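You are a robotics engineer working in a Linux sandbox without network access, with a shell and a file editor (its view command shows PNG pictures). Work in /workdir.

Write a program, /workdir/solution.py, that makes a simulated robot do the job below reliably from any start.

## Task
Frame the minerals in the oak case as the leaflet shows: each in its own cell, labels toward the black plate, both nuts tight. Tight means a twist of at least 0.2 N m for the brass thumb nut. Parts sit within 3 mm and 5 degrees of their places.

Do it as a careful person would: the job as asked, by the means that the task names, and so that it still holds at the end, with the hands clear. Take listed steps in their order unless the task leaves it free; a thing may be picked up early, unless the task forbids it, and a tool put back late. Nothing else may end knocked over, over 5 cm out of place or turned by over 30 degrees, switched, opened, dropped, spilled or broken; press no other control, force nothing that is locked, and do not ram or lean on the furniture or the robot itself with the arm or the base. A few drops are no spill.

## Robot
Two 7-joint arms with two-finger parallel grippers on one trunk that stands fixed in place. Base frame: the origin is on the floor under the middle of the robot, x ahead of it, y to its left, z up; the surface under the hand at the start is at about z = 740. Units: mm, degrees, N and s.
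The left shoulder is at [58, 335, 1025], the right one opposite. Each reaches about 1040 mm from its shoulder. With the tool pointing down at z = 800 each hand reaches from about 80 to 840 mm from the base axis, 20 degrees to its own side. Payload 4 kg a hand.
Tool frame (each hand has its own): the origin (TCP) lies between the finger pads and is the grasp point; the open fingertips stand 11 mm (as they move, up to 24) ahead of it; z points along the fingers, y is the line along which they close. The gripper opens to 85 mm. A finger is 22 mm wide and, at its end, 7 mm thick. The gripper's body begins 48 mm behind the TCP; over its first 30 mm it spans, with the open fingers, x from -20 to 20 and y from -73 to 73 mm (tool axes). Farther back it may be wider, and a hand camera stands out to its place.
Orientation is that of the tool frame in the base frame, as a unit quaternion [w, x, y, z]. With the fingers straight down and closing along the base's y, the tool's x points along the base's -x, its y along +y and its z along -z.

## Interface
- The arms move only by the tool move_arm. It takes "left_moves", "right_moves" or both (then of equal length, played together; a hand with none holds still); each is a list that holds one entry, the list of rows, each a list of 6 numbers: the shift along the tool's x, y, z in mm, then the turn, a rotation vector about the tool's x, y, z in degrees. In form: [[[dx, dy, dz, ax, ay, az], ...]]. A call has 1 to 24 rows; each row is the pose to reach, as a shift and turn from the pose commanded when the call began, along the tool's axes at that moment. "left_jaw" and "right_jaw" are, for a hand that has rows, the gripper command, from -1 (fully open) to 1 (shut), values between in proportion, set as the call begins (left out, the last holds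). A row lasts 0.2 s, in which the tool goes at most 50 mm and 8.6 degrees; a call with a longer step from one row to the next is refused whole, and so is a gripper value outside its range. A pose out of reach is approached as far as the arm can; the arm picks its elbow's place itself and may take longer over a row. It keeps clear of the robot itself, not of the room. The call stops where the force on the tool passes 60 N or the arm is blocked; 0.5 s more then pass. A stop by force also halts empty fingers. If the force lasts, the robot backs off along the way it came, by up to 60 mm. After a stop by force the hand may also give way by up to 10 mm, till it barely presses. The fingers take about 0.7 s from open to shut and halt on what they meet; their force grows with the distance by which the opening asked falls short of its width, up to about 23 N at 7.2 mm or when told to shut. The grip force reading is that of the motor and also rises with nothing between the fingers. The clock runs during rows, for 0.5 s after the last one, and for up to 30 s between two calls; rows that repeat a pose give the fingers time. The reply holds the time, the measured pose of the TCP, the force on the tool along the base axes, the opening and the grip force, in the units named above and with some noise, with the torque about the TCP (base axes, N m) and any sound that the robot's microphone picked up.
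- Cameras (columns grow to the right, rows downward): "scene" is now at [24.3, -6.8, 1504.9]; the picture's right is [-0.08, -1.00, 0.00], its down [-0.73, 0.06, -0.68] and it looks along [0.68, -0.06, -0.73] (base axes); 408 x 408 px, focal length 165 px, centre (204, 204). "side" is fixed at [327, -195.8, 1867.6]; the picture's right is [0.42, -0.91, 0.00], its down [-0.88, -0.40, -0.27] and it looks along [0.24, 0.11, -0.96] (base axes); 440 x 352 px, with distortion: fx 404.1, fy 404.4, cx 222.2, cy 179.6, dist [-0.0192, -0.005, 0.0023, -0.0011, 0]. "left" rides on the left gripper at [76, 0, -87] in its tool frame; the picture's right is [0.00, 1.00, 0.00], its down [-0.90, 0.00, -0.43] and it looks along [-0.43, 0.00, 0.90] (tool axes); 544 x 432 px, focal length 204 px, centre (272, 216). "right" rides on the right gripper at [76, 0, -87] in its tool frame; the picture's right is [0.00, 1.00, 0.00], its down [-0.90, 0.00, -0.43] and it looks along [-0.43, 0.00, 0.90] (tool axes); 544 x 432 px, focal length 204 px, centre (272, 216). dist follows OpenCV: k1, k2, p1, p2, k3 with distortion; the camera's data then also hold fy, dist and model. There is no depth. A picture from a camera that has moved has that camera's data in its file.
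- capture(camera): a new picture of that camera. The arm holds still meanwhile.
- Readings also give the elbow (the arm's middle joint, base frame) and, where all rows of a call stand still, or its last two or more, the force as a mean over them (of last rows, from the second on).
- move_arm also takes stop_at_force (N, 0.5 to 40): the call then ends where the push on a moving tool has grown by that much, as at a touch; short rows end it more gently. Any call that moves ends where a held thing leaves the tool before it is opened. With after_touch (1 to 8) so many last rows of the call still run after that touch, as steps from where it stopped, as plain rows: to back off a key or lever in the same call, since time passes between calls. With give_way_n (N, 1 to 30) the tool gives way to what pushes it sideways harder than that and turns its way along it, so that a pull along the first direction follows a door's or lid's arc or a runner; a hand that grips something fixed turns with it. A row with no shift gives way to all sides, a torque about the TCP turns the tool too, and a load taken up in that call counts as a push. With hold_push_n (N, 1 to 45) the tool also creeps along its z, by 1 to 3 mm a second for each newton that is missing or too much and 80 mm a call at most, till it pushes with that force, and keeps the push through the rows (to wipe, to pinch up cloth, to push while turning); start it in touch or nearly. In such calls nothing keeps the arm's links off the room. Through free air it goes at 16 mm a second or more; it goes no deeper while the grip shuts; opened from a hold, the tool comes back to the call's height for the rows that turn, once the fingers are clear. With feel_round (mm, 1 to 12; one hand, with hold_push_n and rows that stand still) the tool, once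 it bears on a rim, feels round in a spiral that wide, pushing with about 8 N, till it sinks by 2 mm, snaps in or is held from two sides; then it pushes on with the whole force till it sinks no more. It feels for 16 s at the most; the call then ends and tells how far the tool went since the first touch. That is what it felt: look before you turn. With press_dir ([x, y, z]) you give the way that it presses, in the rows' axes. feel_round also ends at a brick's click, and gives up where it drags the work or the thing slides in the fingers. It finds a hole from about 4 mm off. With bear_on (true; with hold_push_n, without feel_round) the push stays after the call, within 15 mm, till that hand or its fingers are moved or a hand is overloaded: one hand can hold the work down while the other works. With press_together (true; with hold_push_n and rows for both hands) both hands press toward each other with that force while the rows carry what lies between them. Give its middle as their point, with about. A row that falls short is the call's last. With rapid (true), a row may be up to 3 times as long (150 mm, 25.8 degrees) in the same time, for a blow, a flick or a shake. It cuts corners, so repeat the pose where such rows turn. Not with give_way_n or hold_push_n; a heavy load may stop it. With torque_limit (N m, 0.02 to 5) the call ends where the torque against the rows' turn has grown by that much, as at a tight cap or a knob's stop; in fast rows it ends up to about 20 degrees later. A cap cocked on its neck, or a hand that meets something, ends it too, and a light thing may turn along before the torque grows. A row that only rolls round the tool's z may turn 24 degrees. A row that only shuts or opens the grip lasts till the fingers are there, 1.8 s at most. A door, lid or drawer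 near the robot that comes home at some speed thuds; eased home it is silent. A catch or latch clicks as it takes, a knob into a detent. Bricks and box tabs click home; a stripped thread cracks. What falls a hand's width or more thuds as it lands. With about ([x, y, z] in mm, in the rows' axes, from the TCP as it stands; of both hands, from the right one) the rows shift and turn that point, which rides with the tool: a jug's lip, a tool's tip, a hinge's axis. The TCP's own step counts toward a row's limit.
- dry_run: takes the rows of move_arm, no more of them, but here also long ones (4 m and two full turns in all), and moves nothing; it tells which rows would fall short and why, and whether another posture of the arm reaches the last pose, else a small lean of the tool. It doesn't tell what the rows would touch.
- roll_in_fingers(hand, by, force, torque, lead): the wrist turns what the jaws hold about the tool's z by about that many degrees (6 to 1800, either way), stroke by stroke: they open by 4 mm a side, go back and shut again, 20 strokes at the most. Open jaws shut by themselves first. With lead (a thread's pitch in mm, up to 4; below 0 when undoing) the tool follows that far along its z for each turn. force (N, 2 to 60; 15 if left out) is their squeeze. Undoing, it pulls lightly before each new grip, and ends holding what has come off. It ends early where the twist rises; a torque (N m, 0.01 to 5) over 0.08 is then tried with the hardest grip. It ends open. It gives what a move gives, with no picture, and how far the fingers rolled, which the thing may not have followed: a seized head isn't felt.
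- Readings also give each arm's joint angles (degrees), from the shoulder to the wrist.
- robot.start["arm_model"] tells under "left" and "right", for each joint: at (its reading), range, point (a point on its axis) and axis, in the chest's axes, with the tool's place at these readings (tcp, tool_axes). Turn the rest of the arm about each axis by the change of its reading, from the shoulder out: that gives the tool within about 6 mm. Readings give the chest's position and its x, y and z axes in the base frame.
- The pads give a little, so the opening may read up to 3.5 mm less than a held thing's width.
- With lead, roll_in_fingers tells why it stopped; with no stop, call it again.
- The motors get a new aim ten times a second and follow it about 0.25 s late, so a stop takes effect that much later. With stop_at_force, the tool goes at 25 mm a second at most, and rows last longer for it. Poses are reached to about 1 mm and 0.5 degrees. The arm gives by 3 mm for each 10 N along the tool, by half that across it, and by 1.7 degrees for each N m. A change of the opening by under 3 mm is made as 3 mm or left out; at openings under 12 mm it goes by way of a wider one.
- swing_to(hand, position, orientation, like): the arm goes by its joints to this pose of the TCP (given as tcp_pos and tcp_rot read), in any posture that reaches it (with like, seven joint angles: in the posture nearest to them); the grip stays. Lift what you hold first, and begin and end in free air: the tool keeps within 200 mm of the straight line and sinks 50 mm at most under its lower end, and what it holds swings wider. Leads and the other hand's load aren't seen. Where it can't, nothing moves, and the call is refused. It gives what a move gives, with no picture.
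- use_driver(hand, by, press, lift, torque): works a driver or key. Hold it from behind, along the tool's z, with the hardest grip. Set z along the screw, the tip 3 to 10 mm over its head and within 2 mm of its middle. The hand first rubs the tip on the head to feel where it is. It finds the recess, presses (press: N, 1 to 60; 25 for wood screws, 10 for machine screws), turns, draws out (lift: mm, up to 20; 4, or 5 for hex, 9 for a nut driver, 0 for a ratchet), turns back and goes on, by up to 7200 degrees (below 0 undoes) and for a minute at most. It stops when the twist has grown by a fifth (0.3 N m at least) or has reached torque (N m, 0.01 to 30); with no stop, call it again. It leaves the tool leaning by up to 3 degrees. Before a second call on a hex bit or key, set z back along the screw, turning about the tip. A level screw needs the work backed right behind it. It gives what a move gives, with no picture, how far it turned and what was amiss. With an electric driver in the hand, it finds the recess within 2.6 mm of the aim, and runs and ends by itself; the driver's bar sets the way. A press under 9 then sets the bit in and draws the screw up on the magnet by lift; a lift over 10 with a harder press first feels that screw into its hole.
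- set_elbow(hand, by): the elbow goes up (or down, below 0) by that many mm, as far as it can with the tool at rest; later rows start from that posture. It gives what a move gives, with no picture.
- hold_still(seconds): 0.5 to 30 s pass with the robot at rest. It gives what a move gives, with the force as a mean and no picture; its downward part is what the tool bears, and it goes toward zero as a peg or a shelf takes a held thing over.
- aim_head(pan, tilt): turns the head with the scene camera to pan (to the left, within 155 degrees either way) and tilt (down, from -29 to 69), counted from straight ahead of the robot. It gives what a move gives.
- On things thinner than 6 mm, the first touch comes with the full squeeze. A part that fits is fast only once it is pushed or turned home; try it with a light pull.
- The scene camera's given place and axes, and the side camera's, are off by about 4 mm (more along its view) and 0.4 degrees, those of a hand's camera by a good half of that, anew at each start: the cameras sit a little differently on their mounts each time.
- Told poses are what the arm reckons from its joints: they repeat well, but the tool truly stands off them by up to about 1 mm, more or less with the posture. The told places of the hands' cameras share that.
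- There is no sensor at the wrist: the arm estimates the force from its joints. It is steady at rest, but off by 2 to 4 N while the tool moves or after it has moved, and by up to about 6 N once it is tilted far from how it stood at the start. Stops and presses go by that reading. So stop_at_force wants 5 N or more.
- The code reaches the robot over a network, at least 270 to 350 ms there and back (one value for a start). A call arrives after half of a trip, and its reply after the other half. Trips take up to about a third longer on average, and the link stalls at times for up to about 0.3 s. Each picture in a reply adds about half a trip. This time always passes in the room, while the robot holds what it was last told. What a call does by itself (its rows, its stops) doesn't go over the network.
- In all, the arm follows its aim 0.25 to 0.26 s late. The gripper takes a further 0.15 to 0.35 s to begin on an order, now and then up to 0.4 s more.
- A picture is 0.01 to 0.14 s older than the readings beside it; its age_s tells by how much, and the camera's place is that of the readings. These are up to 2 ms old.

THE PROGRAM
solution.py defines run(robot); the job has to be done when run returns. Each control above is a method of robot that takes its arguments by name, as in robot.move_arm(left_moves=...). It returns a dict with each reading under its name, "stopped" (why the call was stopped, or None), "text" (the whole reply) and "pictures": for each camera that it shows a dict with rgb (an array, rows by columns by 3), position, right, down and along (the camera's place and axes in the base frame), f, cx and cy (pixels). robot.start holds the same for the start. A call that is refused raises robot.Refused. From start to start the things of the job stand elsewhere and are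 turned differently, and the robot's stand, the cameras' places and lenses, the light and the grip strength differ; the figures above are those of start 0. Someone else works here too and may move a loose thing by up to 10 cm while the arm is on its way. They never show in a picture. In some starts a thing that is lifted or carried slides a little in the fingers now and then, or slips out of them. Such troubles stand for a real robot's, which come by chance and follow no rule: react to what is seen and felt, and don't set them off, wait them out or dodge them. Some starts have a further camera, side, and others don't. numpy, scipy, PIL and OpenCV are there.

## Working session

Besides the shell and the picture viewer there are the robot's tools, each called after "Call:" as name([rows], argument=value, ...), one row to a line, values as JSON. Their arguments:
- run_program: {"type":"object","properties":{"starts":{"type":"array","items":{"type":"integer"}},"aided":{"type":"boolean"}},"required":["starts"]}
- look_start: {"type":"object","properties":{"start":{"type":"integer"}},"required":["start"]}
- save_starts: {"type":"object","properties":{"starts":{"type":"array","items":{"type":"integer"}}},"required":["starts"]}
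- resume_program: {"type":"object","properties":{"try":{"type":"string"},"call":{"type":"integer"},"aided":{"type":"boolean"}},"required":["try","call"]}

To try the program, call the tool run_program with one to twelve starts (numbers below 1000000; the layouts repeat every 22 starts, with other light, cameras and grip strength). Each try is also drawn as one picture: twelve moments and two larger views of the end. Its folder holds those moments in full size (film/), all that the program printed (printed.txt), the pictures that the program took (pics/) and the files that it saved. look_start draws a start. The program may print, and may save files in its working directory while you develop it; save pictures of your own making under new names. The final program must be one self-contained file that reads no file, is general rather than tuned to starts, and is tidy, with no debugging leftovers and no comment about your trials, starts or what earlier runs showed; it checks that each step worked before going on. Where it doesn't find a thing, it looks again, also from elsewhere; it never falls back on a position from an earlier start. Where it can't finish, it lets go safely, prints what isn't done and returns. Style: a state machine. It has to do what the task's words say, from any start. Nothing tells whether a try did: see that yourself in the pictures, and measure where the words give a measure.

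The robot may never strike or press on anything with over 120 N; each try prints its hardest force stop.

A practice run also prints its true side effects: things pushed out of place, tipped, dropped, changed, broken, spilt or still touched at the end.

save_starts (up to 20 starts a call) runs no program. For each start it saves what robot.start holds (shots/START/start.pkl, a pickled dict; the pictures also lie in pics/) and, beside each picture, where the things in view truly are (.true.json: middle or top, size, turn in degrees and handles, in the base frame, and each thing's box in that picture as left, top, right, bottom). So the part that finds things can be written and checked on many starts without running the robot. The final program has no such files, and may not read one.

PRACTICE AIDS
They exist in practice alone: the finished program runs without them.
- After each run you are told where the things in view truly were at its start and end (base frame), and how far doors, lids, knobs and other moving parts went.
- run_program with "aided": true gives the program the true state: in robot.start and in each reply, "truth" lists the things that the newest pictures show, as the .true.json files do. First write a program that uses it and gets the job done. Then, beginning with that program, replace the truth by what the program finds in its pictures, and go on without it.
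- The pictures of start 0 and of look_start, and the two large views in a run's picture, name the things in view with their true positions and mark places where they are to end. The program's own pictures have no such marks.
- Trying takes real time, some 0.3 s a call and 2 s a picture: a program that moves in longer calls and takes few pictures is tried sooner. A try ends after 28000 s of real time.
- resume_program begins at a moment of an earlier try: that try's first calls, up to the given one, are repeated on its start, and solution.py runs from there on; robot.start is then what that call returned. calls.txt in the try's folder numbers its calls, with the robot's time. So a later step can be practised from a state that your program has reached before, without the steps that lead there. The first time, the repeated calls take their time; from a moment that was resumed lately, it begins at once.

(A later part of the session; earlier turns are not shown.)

```bash
cd /workdir; sed -n '12,400p' runs/029_start0/log.txt | cut -c1-230
```

```text
    pic7 search_case CASE share 0.51 n 654 d [-0.86 -0.04  0.    0.    0.    0.41] at [ 563.14 -104.06  749.      1.45]
    pic0 search_case CASE share 1.00 n 652 d [ 0.93  1.07  0.    0.    0.   -0.62] at [ 564.05 -102.96  749.      0.83]
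    pic1 search_case CASE share 0.91 n 622 d [ 1.65  0.07  0.    0.    0.   -0.69] at [ 564.8  -103.94  749.      0.76]
    pic2 search_case CASE share 0.97 n 481 d [ 1.43  0.19  0.    0.    0.   -0.53] at [ 564.56 -103.84  749.      0.92]
    pic3 search_case CASE share 0.83 n 654 d [-0.05  0.92  0.    0.    0.   -0.71] at [ 563.07 -103.14  749.      0.74]
    pic4 search_case CASE share 0.99 n 655 d [-1.87 -0.84  0.    0.    0.   -0.6 ] at [ 561.3  -104.94  749.      0.85]
    pic5 search_case CASE share 0.99 n 239 d [-2.38 -1.51  0.    0.    0.   -0.75] at [ 560.81 -105.63  749.      0.7 ]
    pic6 search_case CASE share 1.00 n 216 d [-2.35 -1.22  0.    0.    0.   -0.7 ] at [ 560.83 -105.34  749.      0.74]
    pic7 search_case CASE share 0.98 n 654 d [-1.47 -0.55  0.    0.    0.   -0.62] at [ 561.69 -104.64  749.      0.83]
calibrate  [31s]
  #19 swing<calibrate l 68.9 [ 519.  -105.2  909.5] [-0.1  0.2  1.6] F [-1.2 -0.3  0.3] w 85.1 0.1 [ 43  51   0  52   0  77 -45]  
  #21 swing<calibrate l 74.5 [ 551.8 -143.9  910.7] [-3.1 -0.4 81.5] F [-0.6 -0.4  1.9] w 85.1 0.1 [  44   57    2   38   -2   81 -125]  
  #23 swing<calibrate l 78.6 [ 518.2 -115.   909.8] [-27.   -4.2  80.1] F [0.4 0.  1.8] w 85.1 0.2 [  47   36    3   88    0   31 -126]  
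  #25 swing<calibrate l 83.8 [478.1 -71.  877.9] [-20.2 -22.5   1.6] F [ 0.9 -1.2  0.2] w 85.1 0.1 [ 44  31  -1 108  12  10 -57]  
  #27 swing<calibrate l 90.5 [520.2 -30.2 884.3] [ -1.1 -27.  -77.4] F [-0.5  0.9  1.6] w 85.1 0.0 [ 36  32  -1 101  -3  22  44]  
  #29 swing<calibrate l 94.8 [553.9 -59.5 909.6] [  0.1   0.2 -78.6] F [-1.2 -0.3  0.6] w 85.1 0.1 [38 50  0 53  0 77 40]  
    cal [ 563.43 -104.03  748.7     0.      0.      0.9 ] [-0.58 -2.19  1.28  0.    0.04 -0.05] 0.98
  #31 swing<use<calibrate l 99.2 [ 349.4  380.6 1030.2] [-0.  -0.1 -0. ] F [-0.5 -1.1  1.7] w 85.1 0.2 [ -7   0   3 110   0  70  10]  
  #32 swing<calibrate r 102.2 [ 518.6 -104.5  909.3] [-0.1 -0.1  1. ] F [-3.7 -1.3  0.7] w 85.1 0.1 [ 26  34   0  85   0  61 -25]  
  #34 swing<calibrate r 108.2 [ 556.5 -148.   910. ] [-0.1 -0.  80.6] F [-2.5  0.3  2. ] w 85.1 0.0 [20 36 -1 81  1 63 60]  
  #36 swing<calibrate r 112.2 [ 514.1 -167.9  888.4] [ -7.2 -26.   79.8] F [-1.1 -0.2  0.1] w 85.1 0.1 [ 18  22   0 120 -14  14  77]  
  #38 swing<calibrate r 116.9 [ 470.9 -126.4  874. ] [ 12.5 -27.5   0.8] F [-1.   0.8  1.1] w 85.1 0.0 [ 25  21  -2 130 -47  -2  21]  
  #40 swing<calibrate r 125.3 [509.7 -80.2 903.5] [ 24.4 -11.9 -77.7] F [-2.2  1.1  1.4] w 85.1 0.0 [  33   23    3  113    4   19 -113]  
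  #42 swing<calibrate r 129.2 [554.7 -60.  909.5] [  0.1   0.1 -79.1] F [-1.8 -1.1  1.6] w 85.1 0.0 [  29   41    1   73   -1   67 -107]  
    cal [ 564.61 -104.32  749.91    0.      0.      0.82] [-1.26 -0.25 -1.95 -0.    0.31  0.02] 0.98
find_parts  [65s]
  case [ 564.61 -104.32  749.91    0.82] 
    long divider [ 688.74 -101.92    1.01] 
    short divider [ 746.62 -261.16    0.34] 
    short divider [ 743.47 -101.13    0.9 ] 
    short divider [740.88  58.79   0.92] 
    amethyst [580.32 297.45   3.74] 
    pyrite [495.09 120.02  -3.29] 
    malachite [669.53 210.99   2.96] 
    rose quartz [492.48 296.09   5.74] 
    jasper [583.11 121.45  -1.1 ] 
    lapis [671.06 122.91   4.91] 
    calcite [493.74 208.28  -3.92] 
    obsidian [581.64 209.58   1.7 ] 
    glazed front [ 629.22 -447.64   90.84] 
    thumb nut [ 532.24 -319.21    0.  ] 
    thumb nut [ 607.27 -318.18    0.  ]
choose  [79s]
  PLAN long divider right aside False cost 1.5 tip [ 0.    0.   10.85] pitch 15 tilt 0 yaw pick 91 put 91 slack 85 205
approach long divider [80s]
  #44 swing<approach r 154.7 [ 689.1 -108.6  909.2] [ 12.1 -11.6  90.4] F [-1.1  0.3  0.8] w 85.1 0.1 [ 12  54  -1  48 -15  76  82]  
  #45 jaws<approach r 157.3 [ 689.2 -108.6  909.4] [ 12.1 -11.6  90.4] F [-1.   0.3  0.8] w 18.5 0.1 [ 12  54  -1  48 -15  76  82]  
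    pic20 best LONG_DIVIDER share 1.00 n 182 d [ 0.71 -0.5   0.    0.    0.   -0.23] at [ 689.45 -102.41  749.91    0.77]
  #47 approach r 159.7 [ 689.2 -108.3  823.8] [ 11.9 -11.6  90.4] F [-2.4 -0.8  1.1] w 18.5 0.1 [ 12  58  -2  55 -15  64  84]  
    pic21 approach LONG_DIVIDER share 1.00 n 142 d [-0.11  0.03  0.    0.    0.    0.06] at [ 689.34 -102.38  749.91    0.83]
grasp long divider [91s]
  #49 grasp r 162.9 [ 688.7 -108.5  783.8] [ 11.9 -11.6  90.4] F [-2.3  0.2  0.5] w 18.5 0.0 [ 12  61  -2  57 -15  60  85]  
  #50 jaws<grasp r 165.2 [ 688.9 -108.6  784.3] [ 11.9 -11.8  90.4] F [-2.2  0.2  0.7] w 4.0 19.3 [ 12  61  -2  57 -15  60  85]  
carry long divider [94s]
  #51 carry r 167.3 [ 689.4 -109.   809.4] [ 11.9 -11.8  90.4] F [-0.9  0.1  0.5] w 4.0 19.7 [ 12  59  -2  56 -14  63  85]  
  #52 carry r 168.9 [ 689.1 -108.4  867.1] [ 11.9 -11.6  90.4] F [-2.   0.2  0.5] w 4.0 19.9 [ 12  56  -2  52 -14  69  82]  
  #53 bring_over<carry r 171.2 [ 564.9 -110.3  875.5] [ 11.9 -11.6  90.4] F [-1.7 -0.6  0.6] w 4.0 19.5 [ 13  39  -4  85 -15  53  84]  
align long divider [99s]
    pic22 see_part LONG_DIVIDER share 1.00 n 88 d [-0.12  0.25 -1.19  0.38 -0.01  0.07] inhand [-0.12  0.25 -1.18  0.38 -0.01  0.07] seat [ 0.23  0.35 84.01  0.37 -0.13  0.16]
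    pic22 refit_case CASE share 1.00 n 388 d [-0.15  0.11 -0.05  0.    0.   -0.03] at [ 564.46 -104.21  749.86    0.8 ]
  #55 align r 173.6 [ 564.6 -110.6  836.1] [ 11.4 -11.2  90. ] F [-0.2 -0.3  0.7] w 4.0 20.2 [ 13  42  -4  87 -15  48  85]  
    pic23 see_part LONG_DIVIDER share 1.00 n 88 d [-0.05  0.19 -0.83  0.36 -0.   -0.01] inhand [-0.17  0.44 -2.01  0.75 -0.01  0.06] seat [ 0.05 -0.1  44.35  0.19 -0.07 -0.28]
    pic23 refit_case CASE share 1.00 n 310 d [-0.21  0.11 -0.01  0.    0.    0.03] at [ 564.25 -104.11  749.9     0.83]
  #57 settle<align r 176.7 [ 564.5 -110.4  836.3] [ 11.9 -11.   90.2] F [-2.9 -2.1  0.2] w 4.0 20.4 [ 13  43  -4  87 -15  48  85]  
  #58 settle<align r 179.2 [ 564.3 -110.1  835.7] [ 11.4 -11.2  90.2] F [-1.4 -1.2  0.7] w 4.0 19.8 [ 13  42  -4  87 -15  48  85]  
  #59 settle<align r 181.6 [ 565.  -110.4  837. ] [ 11.  -10.9  90.3] F [-3.  -0.5 -1.2] w 4.0 19.9 [ 14  42  -4  87 -15  48  84]  
  #60 settle<align r 184.1 [ 564.3 -110.2  836.6] [ 11.4 -11.4  90.4] F [-3.  -0.2  0.7] w 4.0 19.3 [ 13  42  -4  87 -15  47  85]  
  #61 settle<align r 186.6 [ 564.6 -110.4  836.1] [ 11.  -11.   90.4] F [-2.5 -0.5 -0.2] w 4.0 20.0 [ 13  42  -4  87 -15  48  84]  
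  #62 settle<align r 189.0 [ 563.9 -110.6  836.5] [ 11.4 -11.2  89.9] F [-1.9 -0.7  1. ] w 4.0 20.4 [ 14  42  -3  87 -16  48  85]  
  #63 settle<align r 191.5 [ 564.7 -110.6  836.6] [ 11.5 -11.1  90.4] F [-1.   0.7 -0.6] w 4.0 19.7 [ 14  42  -3  87 -16  48  86]  
  #64 settle<align r 193.9 [ 564.2 -110.5  836.7] [ 11.4 -11.3  90.5] F [-1.7 -0.6 -0.3] w 4.0 19.2 [ 14  42  -3  87 -16  48  86]  
  #65 settle<align r 196.4 [ 565.3 -109.9  836.2] [ 11.2 -11.   90.1] F [-2.1 -0.3  0.5] w 4.0 18.8 [ 14  42  -3  87 -16  48  85]  
  #66 settle<align r 198.9 [ 564.3 -110.1  836.4] [ 11.2 -11.   90.1] F [-2.4  0.1 -0.1] w 4.0 19.9 [ 14  42  -3  87 -16  48  85]  
insert long divider [118s]
  #67 lower<insert r 200.6 [ 564.  -110.1  824.8] [ 11.1 -11.   90.2] F [-2.7 -0.5  1.2] w 4.0 19.7 [ 14  43  -3  88 -16  46  85]  
    pic24 see_part LONG_DIVIDER share 0.99 n 88 d [-0.06 -0.25 -1.39 -1.15 -0.    0.06] inhand [-0.24  0.2  -3.41 -0.4  -0.02  0.13] seat [-0.43 -0.32 31.23 -1.11 -0.11 -0.12]
  #69 lower<insert r 203.6 [ 564.1 -110.5  807.9] [ 11.4 -11.2  90.1] F [-2.3 -0.1  0.1] w 4.0 19.5 [ 13  45  -4  88 -16  44  86] stopped in row 8 (right hand): the force on the tool changed by as much as was asked; the commanded 
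    pic25 see_part LONG_DIVIDER share 1.00 n 84 d [ 0.03 -0.29 -1.49 -1.74  0.    0.03] inhand [-0.2  -0.1  -4.9  -2.14 -0.02  0.16] seat [-0.44 -0.76 12.77 -2.74 -0.08 -0.07]
  #71 wiggle<lower<insert r 209.8 [ 563.7 -110.6  806. ] [ 11.1 -11.   89.9] F [-0.7  0.3 -0.7] w 4.0 19.6 [ 14  45  -4  89 -16  44  85]  
  #72 lower<insert r 211.7 [ 564.2 -110.9  793.3] [ 11.2 -11.2  89.9] F [-1.2 -1.   1.9] w 4.0 19.9 [ 13  46  -4  89 -16  42  86]  
    pic26 see_part LONG_DIVIDER share 1.00 n 84 d [-0.05  0.4   0.92  0.93 -0.    0.05] inhand [-0.25  0.33 -3.99 -1.21 -0.02  0.2 ] seat [-0.18 -0.48 -0.95 -1.92 -0.09 -0.31]
  #74 wiggle<lower<insert r 218.0 [ 563.7 -111.1  791.2] [ 11.1 -11.2  90.1] F [-1.3 -0.4  0.5] w 4.0 19.6 [ 13  46  -5  89 -16  41  86]  
  #75 lower<insert r 219.1 [ 563.6 -110.1  792.1] [ 11.1 -11.2  90.1] F [-0.3 -1.1  1.1] w 4.0 19.6 [ 13  46  -5  89 -16  42  86]  
    pic27 see_part LONG_DIVIDER share 1.00 n 84 d [-0.02  0.43  1.14  2.22 -0.   -0.11] inhand [-0.27  0.79 -2.86  1.01 -0.01  0.09] seat [-0.64  0.69 -0.93  0.3  -0.27 -0.13]
release long divider [139s]
  #77 jaws<release r 221.9 [ 563.6 -110.1  792.3] [ 11.1 -11.4  90.2] F [-0.5 -1.1  1.2] w 12.8 0.0 [ 13  46  -5  89 -16  42  86]  
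  #78 rise<release r 223.6 [ 564.5 -110.3  823.1] [ 11.1 -11.2  90.1] F [-1.4 -0.6  0. ] w 12.8 0.1 [ 13  44  -4  88 -15  46  85]  
  #79 rise<release r 225.4 [ 564.4 -110.3  910.5] [ 11.4 -11.1  90.2] F [-2.6 -0.6 -0.3] w 12.8 0.1 [ 14  37  -3  82 -14  58  82]  
verify long divider [141s]
    pic28 refit_case CASE share 1.00 n 411 d [ 0.3  -0.12 -0.1   0.    0.   -0.05] at [ 564.55 -104.22  749.81    0.78]
    pic28 verify LONG_DIVIDER share 1.00 n 163 d [-0.36  0.04  0.19  0.    0.    0.04] at [ 564.19 -104.19  756.      0.82]
choose long divider [142s]
  PLAN short divider right aside False cost 1.3 tip [  0. -18.   8.] pitch 0 tilt 0 yaw pick 90 put 1 slack 43 214
approach short divider [142s]
  #81 swing<approach r 229.6 [ 746.6 -279.6  906.7] [ 0.3 -0.1 90.6] F [-1.2  0.2  0.2] w 12.8 0.1 [ 4 63  2 27 -2 90 87]  
  #82 jaws<approach r 231.7 [ 746.6 -279.3  907. ] [ 0.3 -0.1 90.2] F [-1.5  0.2 -0.5] w 18.0 0.1 [ 4 63  2 27 -2 90 86]  
    pic29 best SHORT_DIVIDER share 1.00 n 104 d [ 0.14 -0.19  0.    0.    0.    0.63] at [ 746.76 -261.35  749.91    0.97]
  #84 approach r 234.1 [ 746.8 -279.3  822. ] [-0.3  0.3 91.5] F [-1.5 -1.2  0.6] w 18.0 0.1 [ 4 65  1 37 -1 77 88]  
    pic30 approach SHORT_DIVIDER share 1.00 n 104 d [-0.24  0.15  0.    0.    0.   -0.11] at [ 746.52 -261.2   749.91    0.86]
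grasp short divider [146s]
  #86 grasp r 237.3 [ 746.2 -279.5  782.5] [-0.3  0.3 90.9] F [-1.5 -0.9  0.6] w 18.0 0.0 [ 4 67  1 40 -1 73 87]  
  #87 jaws<grasp r 239.6 [ 746.4 -278.7  782.7] [ 0.1 -0.1 90.6] F [-2.4 -1.8  1.4] w 4.0 19.0 [ 4 67  1 40 -1 72 87]  
carry short divider [148s]
  #88 carry r 241.4 [ 746.3 -279.   807.2] [ 0.1 -0.1 90.6] F [-2.4 -0.4  0.7] w 4.0 19.4 [ 4 66  1 39 -1 75 87]  
  #89 carry r 243.0 [ 746.6 -278.9  866.2] [ 0.1 -0.1 90.6] F [-2.9  0.4 -0.5] w 4.0 18.7 [ 4 64  0 33  0 83 87]  
  #90 bring_over<carry r 246.7 [ 547.8 -166.8  873.6] [-0.2  0.2  0.9] F [-1.8 -0.6  0.9] w 4.0 19.3 [ 30  38  20  87 -14  57  -6]  
align short divider [153s]
    pic31 see_part SHORT_DIVIDER share 0.96 n 56 d [-0.25 -0.8  -1.64 -0.46 -0.02  0.05] inhand [-0.25 -0.8  -2.06 -0.46 -0.02  0.05] seat [ 0.1  -0.41 83.24 -0.6  -0.26  0.24]
    pic31 refit_case CASE share 0.98 n 546 d [ 0.04 -0.01 -0.11  0.    0.    0.03] at [ 564.6  -104.22  749.79    0.81]
  #92 align r 249.3 [ 548.3 -166.1  835.1] [ 0.2 -0.6  0.6] F [-2.5 -1.2  1.3] w 4.0 19.5 [ 30  41  18  90 -16  51  -5]  
    pic32 see_part SHORT_DIVIDER share 0.98 n 56 d [ 0.02  0.02 -0.78 -0.12  0.    0.02] inhand [-0.23 -0.79 -2.84 -0.58 -0.02  0.07] seat [-0.63  0.43 44.38  0.08  0.13 -0.19]
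    pic32 refit_case CASE share 0.89 n 369 d [-0.08  0.1  -0.27  0.    0.    0.01] at [ 564.51 -104.12  749.64    0.82]
  #94 settle<align r 252.2 [ 547.9 -166.6  834.9] [ 0.2 -0.6  0.8] F [-1.3  0.3  0.2] w 4.0 19.3 [ 30  41  18  91 -15  51  -5]  
insert short divider [157s]
  #95 lower<insert r 253.9 [ 547.1 -166.9  822.8] [ 0.2 -0.5  0.8] F [-2.8  0.1  1.2] w 4.0 19.4 [ 29  42  18  91 -16  49  -5]  
    pic33 see_part SHORT_DIVIDER share 1.00 n 56 d [ 0.02  0.06 -0.4   0.01  0.    0.02] inhand [-0.2  -0.73 -3.24 -0.57 -0.01  0.09] seat [ 0.26 -0.78 31.85  0.08  0.11  0.06]
  #97 lower<insert r 256.6 [ 547.4 -166.7  805.2] [ 0.2 -0.5  0.8] F [-2.3 -0.6  2. ] w 4.0 19.3 [ 29  43  17  92 -16  47  -4]  
    pic34 see_part SHORT_DIVIDER share 1.00 n 52 d [ 0.02 -0.    0.11  0.23  0.    0.02] inhand [-0.19 -0.73 -3.13 -0.33 -0.01  0.11] seat [-0.04  0.26 14.55  0.33  0.13  0.09]
  #99 lower<insert r 259.2 [ 547.  -167.2  789.2] [ 0.2 -0.5  0.8] F [-1.4 -1.3 -0.3] w 4.0 19.4 [ 29  45  17  93 -17  44  -4]  
    pic35 see_part SHORT_DIVIDER share 1.00 n 48 d [ 0.    0.    0.17 -0.04  0.    0.03] inhand [-0.19 -0.73 -2.96 -0.37 -0.01  0.14] seat [ 0.47 -0.43 -1.69  0.3   0.11  0.12]
release short divider [162s]
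  #101 jaws<release r 262.0 [ 547.  -167.1  789.5] [ 0.2 -0.6  0.8] F [-1.6 -1.4 -0.4] w 12.8 0.1 [ 29  45  17  93 -17  44  -4]  
  #102 rise<release r 263.6 [ 547.4 -166.9  819.9] [ 0.2 -0.6  0.8] F [-1.4 -0.8  0.4] w 12.8 0.1 [ 29  42  18  91 -16  48  -5]  
  #103 rise<release r 265.6 [ 546.9 -166.9  909.6] [ 0.2 -0.6  0.8] F [-1.8 -0.5 -0.7] w 12.8 0.0 [ 30  35  19  86 -12  61  -7]  
verify short divider [165s]
    pic36 refit_case CASE share 0.97 n 591 d [-0.03  0.1  -0.26  0.    0.   -0.04] at [ 564.48 -104.02  749.64    0.77]
    pic36 verify SHORT_DIVIDER share 1.00 n 96 d [-0.28 -0.    0.18  0.    0.    0.11] at [ 565.33 -166.29  755.82   90.88]
choose short divider [166s]
  PLAN short divider right aside False cost 3.4 tip [  0.   -18.    10.85] pitch 15 tilt 0 yaw pick 91 put 1 slack 35 269
approach short divider [166s]
  #105 swing<approach r 271.8 [ 742.5 -125.2  909. ] [ 11.9 -11.6  90.3] F [-0.7 -2.   1.2] w 12.8 0.1 [ 10  65  -1  24 -14  89  80]  
  #106 jaws<approach r 273.9 [ 742.4 -125.3  908.7] [ 12.  -11.5  90.3] F [-0.8 -2.1  1.3] w 18.0 0.2 [ 10  65  -1  24 -14  89  80]  
    pic37 best SHORT_DIVIDER share 1.00 n 104 d [ 0.99 -0.34  0.    0.    0.   -0.06] at [ 744.47 -101.45  749.91    0.84]
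  #108 approach r 276.3 [ 744.8 -126.   824.2] [ 12.  -11.5  90.3] F [-0.3 -0.4  0. ] w 18.0 0.2 [ 10  68  -2  33 -13  77  83]  
    pic38 approach SHORT_DIVIDER share 1.00 n 104 d [-0.23  0.02  0.    0.    0.    0.05] at [ 744.24 -101.44  749.91    0.9 ]
grasp short divider [170s]
  #110 grasp r 279.5 [ 744.2 -126.   784.5] [ 11.6 -11.8  90.4] F [-2.  -0.1  1.1] w 18.0 0.1 [ 10  70  -2  37 -13  71  85]  
  #111 jaws<grasp r 281.8 [ 744.3 -126.1  784.5] [ 11.6 -11.8  90.3] F [-1.9 -0.1  1.1] w 4.0 18.9 [ 10  70  -2  37 -13  71  85]  
carry short divider [173s]
  #112 carry r 283.8 [ 744.5 -125.9  809.8] [ 11.6 -11.8  90.4] F [-0.9  0.4 -0.9] w 4.0 19.5 [ 10  68  -2  35 -13  74  84]  
  #113 carry r 285.5 [ 743.8 -126.2  866.6] [ 11.6 -11.8  90.3] F [-1.4 -1.4 -0.9] w 4.0 19.2 [ 10  66  -2  30 -12  81  82]  
  #114 bring_over<carry r 289.2 [ 540.9 -105.2  876.2] [  0.2 -15.1   1. ] F [-2.   0.8  0.1] w 4.0 18.8 [ 51  35  34 100 -21  38  -8]  
< truncated lines 143-194 >
... F [-0.9 -1.   2.6] w 4.0 19.2 [ 73  52  44  94 -34  29 -20]  
    pic50 see_part SHORT_DIVIDER share 1.00 n 54 d [ 0.03 -0.05  2.1   1.18  0.   -0.03] inhand [0.17 0.29 4.23 2.24 0.01 0.04] seat [-0.47  1.18 15.02  1.73 -0.15  0.15]
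  #152 lower<insert l 356.9 [534.8 -42.5 799.6] [ -0.  -24.2   0.8] F [-1.  -0.1  2.8] w 4.0 19.0 [ 73  53  44  94 -34  29 -20] stopped in row 3 (left hand): the force on the tool changed by as much as was asked; the commanded pos
    pic51 see_part SHORT_DIVIDER share 1.00 n 60 d [0.   2.07 2.15 0.99 0.   0.04] inhand [0.17 2.27 6.46 3.22 0.01 0.08] seat [ 0.44  3.11 16.13  2.74 -0.16  0.17]
  #154 wiggle<lower<insert l 363.2 [534.9 -41.9 798.9] [ -0.  -24.4   0.8] F [-1.5 -1.5  7.6] w 4.0 19.0 [ 72  52  44  94 -34  28 -20]  
  #155 lower<insert l 364.6 [534.6 -41.9 798.6] [ -0.  -24.4   0.8] F [-0.8 -1.2  4.1] w 4.0 19.4 [ 73  52  44  94 -34  29 -20] stopped in row 3 (left hand): the force on the tool changed by as much as was asked; the commanded pos
    pic52 see_part SHORT_DIVIDER share 1.00 n 60 d [ 0.01 -0.38  0.53  0.46  0.   -0.06] inhand [0.18 1.86 6.97 3.68 0.02 0.02] seat [-0.55  2.67 15.84  3.26 -0.16  0.01]
  #157 wiggle<lower<insert l 370.9 [534.7 -41.8 798. ] [ -0.2 -24.5   0.5] F [-1.5 -1.2  6.1] w 4.0 19.2 [ 72  52  43  94 -34  28 -20]  
  #158 lower<insert l 372.2 [534.6 -41.9 797.8] [ -0.1 -24.4   0.3] F [-1.1 -0.4  2.8] w 4.0 19.6 [ 72  52  43  94 -33  28 -20] stopped in row 3 (left hand): the force on the tool changed by as much as was asked; the commanded pos
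    pic53 see_part SHORT_DIVIDER share 1.00 n 60 d [-0.03 -0.73  0.65  0.92 -0.    0.24] inhand [0.15 1.09 7.57 4.6  0.01 0.26] seat [-0.15  2.16 15.95  4.16 -0.16 -0.16]
  #160 insert l 375.4 [535.6 -42.3 838.9] [  0.1 -24.4   0.9] F [-1.3 -1.8 -0.5] w 4.0 19.7 [ 74  49  47  93 -30  34 -22]  
  #161 bring_over<insert l 377.1 [535.5 -42.1 869.6] [ -0.2 -20.6   0.3] F [ 0.  -2.7  0.7] w 4.0 19.6 [ 72  46  47  88 -29  42 -22]  
align short divider [242s]
    pic54 see_part SHORT_DIVIDER share 1.00 n 58 d [ 0.03 -1.06 -1.44 -0.61  0.   -0.17] inhand [0.19 0.15 6.05 3.99 0.01 0.08] seat [-0.05 -0.22 83.66 -0.18 -0.23 -0.36]
    pic54 refit_case CASE share 0.95 n 489 d [ 0.61  0.17 -1.22  0.    0.   -0.14] at [ 563.87 -103.93  748.68    0.65]
  #163 align l 379.4 [535.4 -41.8 829.5] [  0.1 -20.7   0.3] F [-0.9 -0.6  2.8] w 4.0 19.1 [ 70  50  44  90 -30  37 -21]  
    pic55 see_part SHORT_DIVIDER share 1.00 n 58 d [-0.03  0.21 -0.45 -0.21 -0.   -0.01] inhand [0.16 0.39 5.61 3.79 0.01 0.08] seat [-0.45 -0.56 43.67 -0.34  0.12 -0.21]
    pic55 refit_case CASE share 0.96 n 372 d [-0.    0.09 -1.33  0.    0.    0.01] at [ 563.86 -103.84  748.58    0.65]
  #165 settle<align l 382.5 [535.9 -42.3 830.4] [  0.2 -21.2   0.9] F [-0.5  0.1  1.2] w 4.0 19.0 [ 71  50  44  90 -30  37 -22]  
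  #166 settle<align l 384.9 [536.5 -42.6 829.3] [  0.2 -21.2   0.5] F [ 0.  -0.5  1.6] w 4.0 19.7 [ 71  50  44  90 -30  37 -21]  
  #167 settle<align l 387.4 [536.6 -41.9 829.2] [  0.2 -21.2   0.5] F [ 0.  -0.6  1.2] w 4.0 19.3 [ 71  50  44  90 -30  37 -21]  
insert short divider [249s]
  #168 lower<insert l 389.1 [536.3 -42.  818.6] [  0.2 -21.2   0.5] F [-1.5 -0.5  2.6] w 4.0 19.4 [ 71  51  44  90 -32  36 -20]  
    pic56 see_part SHORT_DIVIDER share 1.00 n 60 d [ 0.01  0.08 -0.24 -0.11  0.   -0.01] inhand [0.17 0.48 5.38 3.68 0.01 0.07] seat [-0.37  0.49 32.63  0.07  0.13 -0.11]
  #170 lower<insert l 392.0 [536.4 -41.6 799.9] [  0.2 -21.2   0.6] F [-0.1 -2.4  1.3] w 4.0 18.5 [ 70  52  42  91 -33  33 -20]  
    pic57 see_part SHORT_DIVIDER share 1.00 n 54 d [-0.03 -0.    0.07  0.13 -0.   -0.01] inhand [0.14 0.48 5.45 3.81 0.01 0.06] seat [-0.62  0.41 14.3   0.2   0.14 -0.09]
  #172 lower<insert l 394.0 [536.6 -41.9 798.8] [  0.2 -21.2   0.5] F [-0.2 -1.6  1.2] w 4.0 19.8 [ 70  52  42  91 -33  33 -20] stopped in row 3 (left hand): the force on the tool changed by as much as was asked; the commanded pos
    pic58 see_part SHORT_DIVIDER share 1.00 n 55 d [ 0.02 -0.    0.09  0.07  0.    0.01] inhand [0.17 0.47 5.54 3.88 0.01 0.07] seat [-0.22  0.43 13.29  0.28  0.15 -0.12]
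  #174 wiggle<lower<insert l 400.2 [536.5 -41.5 796.8] [ -0.1 -21.1   0.7] F [-0.7 -0.3  1.1] w 4.0 19.4 [ 69  52  42  91 -33  33 -20]  
  #175 lower<insert l 401.6 [536.5 -41.6 796.2] [ -0.1 -21.1   0.7] F [-0.5  0.   1.4] w 4.0 19.3 [ 69  52  42  91 -33  32 -20] stopped in row 3 (left hand): the force on the tool changed by as much as was asked; the commanded pos
    pic59 see_part SHORT_DIVIDER share 1.00 n 56 d [ 0.01 -0.    0.12  0.05  0.   -0.01] inhand [0.18 0.46 5.65 3.92 0.01 0.06] seat [-0.39  0.51 10.72  0.24 -0.21  0.05]
  #177 wiggle<lower<insert l 407.9 [536.6 -41.8 795.8] [ -0.  -21.    0.6] F [ 0.8 -0.1  4.9] w 4.0 19.3 [ 69  52  41  91 -32  33 -20]  
  #178 lower<insert l 409.4 [536.6 -42.  793.6] [  0.1 -21.    0.6] F [0.9 0.7 0.7] w 4.0 19.4 [ 69  53  41  91 -32  32 -20] stopped in row 3 (left hand): the force on the tool changed by as much as was asked; the commanded pose n
    pic60 see_part SHORT_DIVIDER share 1.00 n 56 d [-0.01 -0.   -0.03 -0.06 -0.   -0.01] inhand [0.17 0.46 5.63 3.87 0.01 0.05] seat [-0.24  0.51  8.01  0.1   0.   -0.06]
  #180 insert l 412.6 [536.9 -42.2 838.4] [  0.1 -21.1   0.5] F [-1.  -0.1 -0.2] w 4.0 19.6 [ 71  49  44  90 -29  38 -22]  
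  #181 bring_over<insert l 414.2 [535.9 -41.3 870.2] [  0.1 -21.1   0.5] F [-1.   0.9  1.1] w 4.0 19.1 [ 72  46  46  88 -27  42 -23]  
align short divider [275s]
    pic61 see_part SHORT_DIVIDER share 0.98 n 58 d [ 0.01 -0.46 -0.66 -0.32  0.    0.02] inhand [0.18 0.05 4.94 3.55 0.01 0.07] seat [-1.   -0.48 83.74 -0.19 -0.01 -0.03]
    pic61 refit_case CASE share 0.96 n 489 d [ 0.02  0.03 -1.29  0.    0.    0.01] at [ 563.88 -103.81  748.62    0.66]
  #183 align l 416.6 [536.4 -42.3 831.2] [  0.1 -21.1   0.6] F [-0.7 -1.9  0.7] w 4.0 19.2 [ 70  49  43  90 -29  37 -22]  
    pic62 see_part SHORT_DIVIDER share 1.00 n 58 d [ 0.    0.08 -0.17 -0.09  0.   -0.01] inhand [0.18 0.14 4.77 3.46 0.01 0.07] seat [ 0.17 -0.05 44.74 -0.29 -0.02 -0.04]
    pic62 refit_case CASE share 0.95 n 389 d [-0.15  0.08 -1.05  0.    0.   -0.03] at [ 563.73 -103.73  748.86    0.63]
  #185 settle<align l 419.6 [536.2 -42.6 830.8] [  0.1 -21.6   0.5] F [-0.2 -0.3  2.5] w 4.0 19.3 [ 71  49  43  90 -29  36 -22]  
  #186 settle<align l 422.1 [536.2 -42.  831.1] [  0.1 -21.6   0.9] F [-1.4 -0.3  1.6] w 4.0 19.0 [ 71  49  43  90 -29  36 -23]  
  #187 settle<align l 424.6 [536.1 -42.  830.4] [ -0.  -21.5   0.5] F [-0.5 -0.5  1.9] w 4.0 19.0 [ 70  49  43  90 -29  36 -22]  
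  #188 settle<align l 427.1 [536.6 -42.1 830.3] [  0.1 -21.6   0.5] F [ 0.2 -0.7  2.5] w 4.0 19.2 [ 71  50  44  90 -30  36 -21]  
  #189 settle<align l 429.5 [537.  -41.8 830.5] [  0.2 -21.6   0.9] F [-0.3 -0.2  3.1] w 4.0 19.5 [ 71  50  44  90 -30  36 -22]  
  #190 settle<align l 432.0 [536.7 -42.2 830.5] [  0.2 -21.6   0.5] F [-0.9  1.   1.9] w 4.0 19.2 [ 71  50  44  90 -30  36 -21]  
  #191 settle<align l 434.5 [536.8 -41.9 830.6] [  0.1 -21.6   0.5] F [-0.2 -0.3  2.4] w 4.0 19.1 [ 71  49  44  90 -30  36 -22]  
  #192 settle<align l 436.9 [536.3 -41.6 829.5] [  0.1 -21.6   0.5] F [-2.  -0.4  2.5] w 4.0 19.9 [ 71  49  44  90 -30  36 -22]  
insert short divider [290s]
  #193 lower<insert l 438.5 [536.4 -41.5 820.5] [  0.1 -21.8   0.5] F [-1.3 -1.   4.4] w 4.0 19.0 [ 71  50  43  91 -30  34 -22]  
    pic63 see_part SHORT_DIVIDER share 1.00 n 59 d [-0.01  0.44  0.22  0.09 -0.    0.03] inhand [0.17 0.56 5.02 3.55 0.01 0.09] seat [-0.53  0.82 34.19  0.5  -0.    0.01]
  #195 lower<insert l 441.3 [536.1 -41.5 801. ] [  0.1 -21.3   0.5] F [ 1.1 -0.4  6.2] w 4.0 19.6 [ 70  52  42  91 -31  33 -21]  
    pic64 see_part SHORT_DIVIDER share 1.00 n 60 d [0.01 1.62 2.46 1.35 0.   0.04] inhand [0.17 2.03 7.57 4.91 0.01 0.13] seat [-0.31  1.97 17.23  1.41 -0.05  0.03]
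  #197 wiggle<lower<insert l 447.6 [536.6 -41.6 799.2] [ -0.  -21.6   0.6] F [ 0.6 -2.3  7.4] w 4.0 19.7 [ 70  52  41  92 -31  32 -21]  
  #198 lower<insert l 448.7 [536.7 -41.6 798.8] [ -0.  -21.7   0.7] F [ 0.8 -1.8  7.9] w 4.0 19.3 [ 70  52  41  92 -31  32 -21]  
    pic65 see_part SHORT_DIVIDER share 1.00 n 60 d [ 0.01 -0.53  0.59  0.73  0.   -0.11] inhand [0.18 1.46 8.11 5.64 0.02 0.03] seat [-0.49  2.41 15.64  2.51 -0.12  0.04]
  #200 lower<insert l 450.6 [536.5 -41.4 798.1] [  0.1 -21.6   0.6] F [-0.8 -1.9  4.2] w 4.0 19.4 [ 70  52  41  91 -31  32 -21] stopped in row 3 (left hand): the force on the tool changed by as much as was asked; the commanded pos
    pic66 see_part SHORT_DIVIDER share 1.00 n 60 d [-0.01 -0.37  0.19  0.4  -0.    0.04] inhand [0.18 1.07 8.26 6.03 0.02 0.07] seat [-0.67  1.82 15.12  2.86 -0.01  0.05]
  #202 wiggle<lower<insert l 456.9 [536.5 -41.5 797.2] [ -0.  -21.4   0.5] F [ 1.4 -1.7  6.4] w 4.0 19.3 [ 69  52  41  91 -31  32 -21]  
  #203 lower<insert l 458.3 [536.2 -41.5 796.5] [ -0.  -21.4   0.5] F [ 0.7 -2.2  4.2] w 4.0 19.3 [ 69  52  41  92 -31  32 -21] stopped in row 3 (left hand): the force on the tool changed by as much as was asked; the commanded pos
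    pic67 see_part SHORT_DIVIDER share 1.00 n 56 d [ 0.01 -0.    0.04  0.22  0.    0.1 ] inhand [0.18 1.06 8.3  6.26 0.01 0.17] seat [-0.58  1.4  13.59  2.91 -0.06  0.02]
  #205 wiggle<lower<insert l 464.4 [536.3 -41.6 795.9] [  0.1 -21.4   0.7] F [-0.6 -0.8  6.9] w 4.0 19.4 [ 69  52  40  91 -31  32 -22]  
  #206 lower<insert l 465.9 [536.2 -41.6 795.6] [  0.1 -21.4   0.6] F [-0.2 -0.6  3.4] w 4.0 19.7 [ 69  52  40  91 -30  32 -22] stopped in row 3 (left hand): the force on the tool changed by as much as was asked; the commanded pos
    pic68 see_part SHORT_DIVIDER share 1.00 n 56 d [-0.01 -0.   -0.34 -0.19 -0.   -0.1 ] inhand [0.18 1.1  7.97 6.07 0.02 0.07] seat [-0.62  1.33 12.46  2.69  0.01  0.06]
  #208 insert l 469.1 [536.2 -41.3 838.8] [  0.1 -21.6   0.6] F [-0.7 -0.6  0.6] w 4.0 19.5 [ 70  48  43  90 -28  37 -23]  
  #209 bring_over<insert l 470.8 [536.2 -41.2 869.6] [ -0.1 -18.8   0.6] F [ 0.4 -1.3  0.3] w 4.0 19.0 [ 69  46  44  86 -26  44 -23]  
align short divider [322s]
    pic69 see_part SHORT_DIVIDER share 1.00 n 60 d [-0.    0.12 -0.62 -0.25 -0.    0.01] inhand [0.17 1.28 7.36 5.81 0.01 0.08] seat [-0.62  0.18 84.14 -0.26 -0.18  0.01]
    pic69 refit_case CASE share 0.96 n 493 d [-0.08  0.1  -1.11  0.    0.    0.04] at [ 563.65 -103.63  748.8     0.67]
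  #211 align l 473.2 [536.3 -41.6 829.7] [ -0.  -19.2   0.6] F [ 0.9 -1.2  1.7] w 4.0 19.1 [ 68  49  41  88 -28  39 -23]  
    pic70 see_part SHORT_DIVIDER share 1.00 n 60 d [ 0.    0.15 -0.34 -0.18  0.   -0.  ] inhand [0.18 1.47 7.03 5.64 0.02 0.08] seat [ 0.04  0.64 44.54  0.01 -0.12 -0.01]
    pic70 refit_case CASE share 0.95 n 369 d [-0.32 -0.09 -1.    0.    0.   -0.01] at [ 563.33 -103.72  748.91    0.66]
  #213 settle<align l 476.2 [534.9 -42.3 829.1] [  0.2 -19.2   0.6] F [ 0.3 -0.2  3.4] w 4.0 19.6 [ 68  49  41  88 -28  39 -23]  
  #214 settle<align l 478.7 [536.1 -41.5 829.8] [  0.2 -19.2   0.5] F [ 1.7 -0.7  1.6] w 4.0 19.6 [ 68  49  41  88 -28  39 -23]  
  #215 settle<align l 481.1 [535.3 -42.3 829.2] [  0.3 -19.2   0.7] F [ 0.1 -1.6  1.4] w 4.0 19.0 [ 68  49  41  88 -28  39 -23]  
  #216 settle<align l 483.6 [535.5 -41.9 829.3] [ -0.2 -19.6   0.5] F [-0.4  0.1  1.6] w 4.0 19.6 [ 68  49  41  89 -28  38 -23]  
  #217 settle<align l 486.1 [535.8 -41.9 829.5] [ -0.1 -19.2   0.8] F [0.5 1.  2.9] w 4.0 19.6 [ 69  49  42  88 -29  39 -22]  
insert short divider [332s]
  #218 lower<insert l 487.7 [536.1 -41.4 818.4] [ -0.1 -19.2   0.8] F [ 0.6 -0.9  1.5] w 4.0 19.0 [ 68  50  41  89 -30  37 -22]  
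    pic71 see_part SHORT_DIVIDER share 1.00 n 60 d [ 0.    0.03 -0.04 -0.03  0.   -0.  ] inhand [0.18 1.51 6.99 5.61 0.02 0.08] seat [-0.36  0.93 32.48 -0.   -0.18  0.2 ]
  #220 lower<insert l 489.9 [536.8 -41.5 812.8] [ -0.  -19.3   0.9] F [ 2.1 -0.5  3.9] w 4.0 19.2 [ 68  51  41  89 -30  36 -22] stopped in row 4 (left hand): the force on the tool changed by as much as was asked; the commanded pos
    pic72 see_part SHORT_DIVIDER share 1.00 n 60 d [ 0.   -0.19 -0.1  -0.04  0.    0.01] inhand [0.18 1.33 6.88 5.56 0.02 0.09] seat [-0.45  1.38 27.26  0.05 -0.22  0.2 ]
  #222 wiggle<lower<insert l 496.1 [536.6 -41.7 812.4] [ -0.2 -19.5   0.7] F [ 0.5 -0.5  6.8] w 4.0 18.9 [ 68  50  40  89 -30  36 -22]  
  #223 lower<insert l 497.6 [536.7 -41.7 812.2] [ -0.2 -19.5   0.7] F [ 0.2 -1.1  3.6] w 4.0 19.5 [ 68  50  40  89 -30  36 -22] stopped in row 3 (left hand): the force on the tool changed by as much as was asked; the commanded pos
    pic73 see_part SHORT_DIVIDER share 1.00 n 60 d [-0.01  0.03 -0.09 -0.09 -0.   -0.04] inhand [0.17 1.37 6.79 5.47 0.02 0.05] seat [-0.38  1.47 26.66  0.02 -0.35  0.04]
  #225 wiggle<lower<insert l 503.8 [536.5 -41.8 811.9] [ -0.  -19.6   0.3] F [ 2.4 -0.5  6.5] w 4.0 19.8 [ 68  50  40  89 -29  36 -22]  
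  #226 lower<insert l 505.1 [536.5 -41.8 811.7] [  0.1 -19.6   0.3] F [ 1.  -0.5  3.8] w 4.0 19.5 [ 68  50  40  89 -29  36 -22] stopped in row 3 (left hand): the force on the tool changed by as much as was asked; the commanded pos
    pic74 see_part SHORT_DIVIDER share 1.00 n 60 d [-0.01 -0.18  0.76  0.87 -0.    0.26] inhand [0.16 1.12 7.54 6.34 0.   0.3 ] seat [-0.01  0.86 27.09  1.01 -0.05  0.  ]
  #228 insert l 507.8 [535.6 -41.4 837.5] [  0.2 -18.9   0.5] F [-1.2 -0.1 -3.9] w 4.8 19.5 [ 68  48  42  88 -27  40 -23]  
  #229 bring_over<insert l 509.6 [535.9 -41.3 870.6] [  0.2 -19.    0.6] F [-0.6  0.9 -3.3] w 5.5 20.9 [ 69  46  43  86 -25  44 -24]  
align short divider [354s]
    pic75 see_part SHORT_DIVIDER share 0.95 n 56 d [-0.31 -2.75 -2.74 -0.64 -0.02  1.7 ] inhand [-0.14 -1.31  4.51  5.7  -0.11  2.  ] seat [-1.13 -2.18 82.74 -0.06  0.04  1.91]
    pic75 refit_case CASE share 0.18 n 493 d [1.16 0.6  0.9  0.   0.   0.15] at [ 564.48 -103.11  750.81    0.81]
withdraw short divider [354s]
  #231 rise<withdraw l 511.8 [536.5 -41.2 910.6] [ -0.  -19.    0.5] F [-1.1  0.3 -3.4] w 6.4 21.8 [ 70  43  45  84 -23  49 -25]  
  #232 swing<withdraw l 516.8 [677.9   2.4 882.8] [-11.2 -16.6 -68.2] F [0.1 1.8 2.2] w 0.0 18.2 [ 25  52   8  58 -24  59  58] stopped (left hand): the held thing left the tool; the commanded pose is now the measured one 
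  #233 withdraw l 518.8 [739.8  78.6 813.3] [-15.8 -15.4 -90.2] F [ 1.8 -0.1  3. ] w 0.0 19.0 [ 12  69   1  35 -22  74  85]  
  #234 withdraw l 521.8 [739.9  83.  779.2] [-15.2 -14.7 -90.2] F [1.7 0.4 2.2] w 0.0 18.3 [ 12  71   1  36 -21  71  86]  
  #235 jaws<withdraw l 524.1 [741.2  84.6 779.4] [-15.1 -14.9 -90.1] F [3.6 1.6 2.3] w 17.6 0.0 [ 12  71   1  36 -21  71  86]  
  #236 rise<withdraw l 525.8 [739.8  82.9 809.8] [-15.2 -14.7 -90.2] F [ 0.2 -0.3  0. ] w 18.0 0.1 [ 12  69   1  35 -21  74  85]  
  #237 rise<withdraw l 527.8 [737.3  83.8 910.2] [-15.2 -14.9 -90.1] F [0.7 0.8 1.4] w 18.0 0.1 [ 12  65   1  26 -20  86  80]  
  #238 swing<use<withdraw l 532.5 [ 349.6  380.4 1030.4] [-0.1 -0.2  0.1] F [-0.8 -0.1  0.5] w 18.0 0.1 [ -6   0   4 110   0  70  10]  
```

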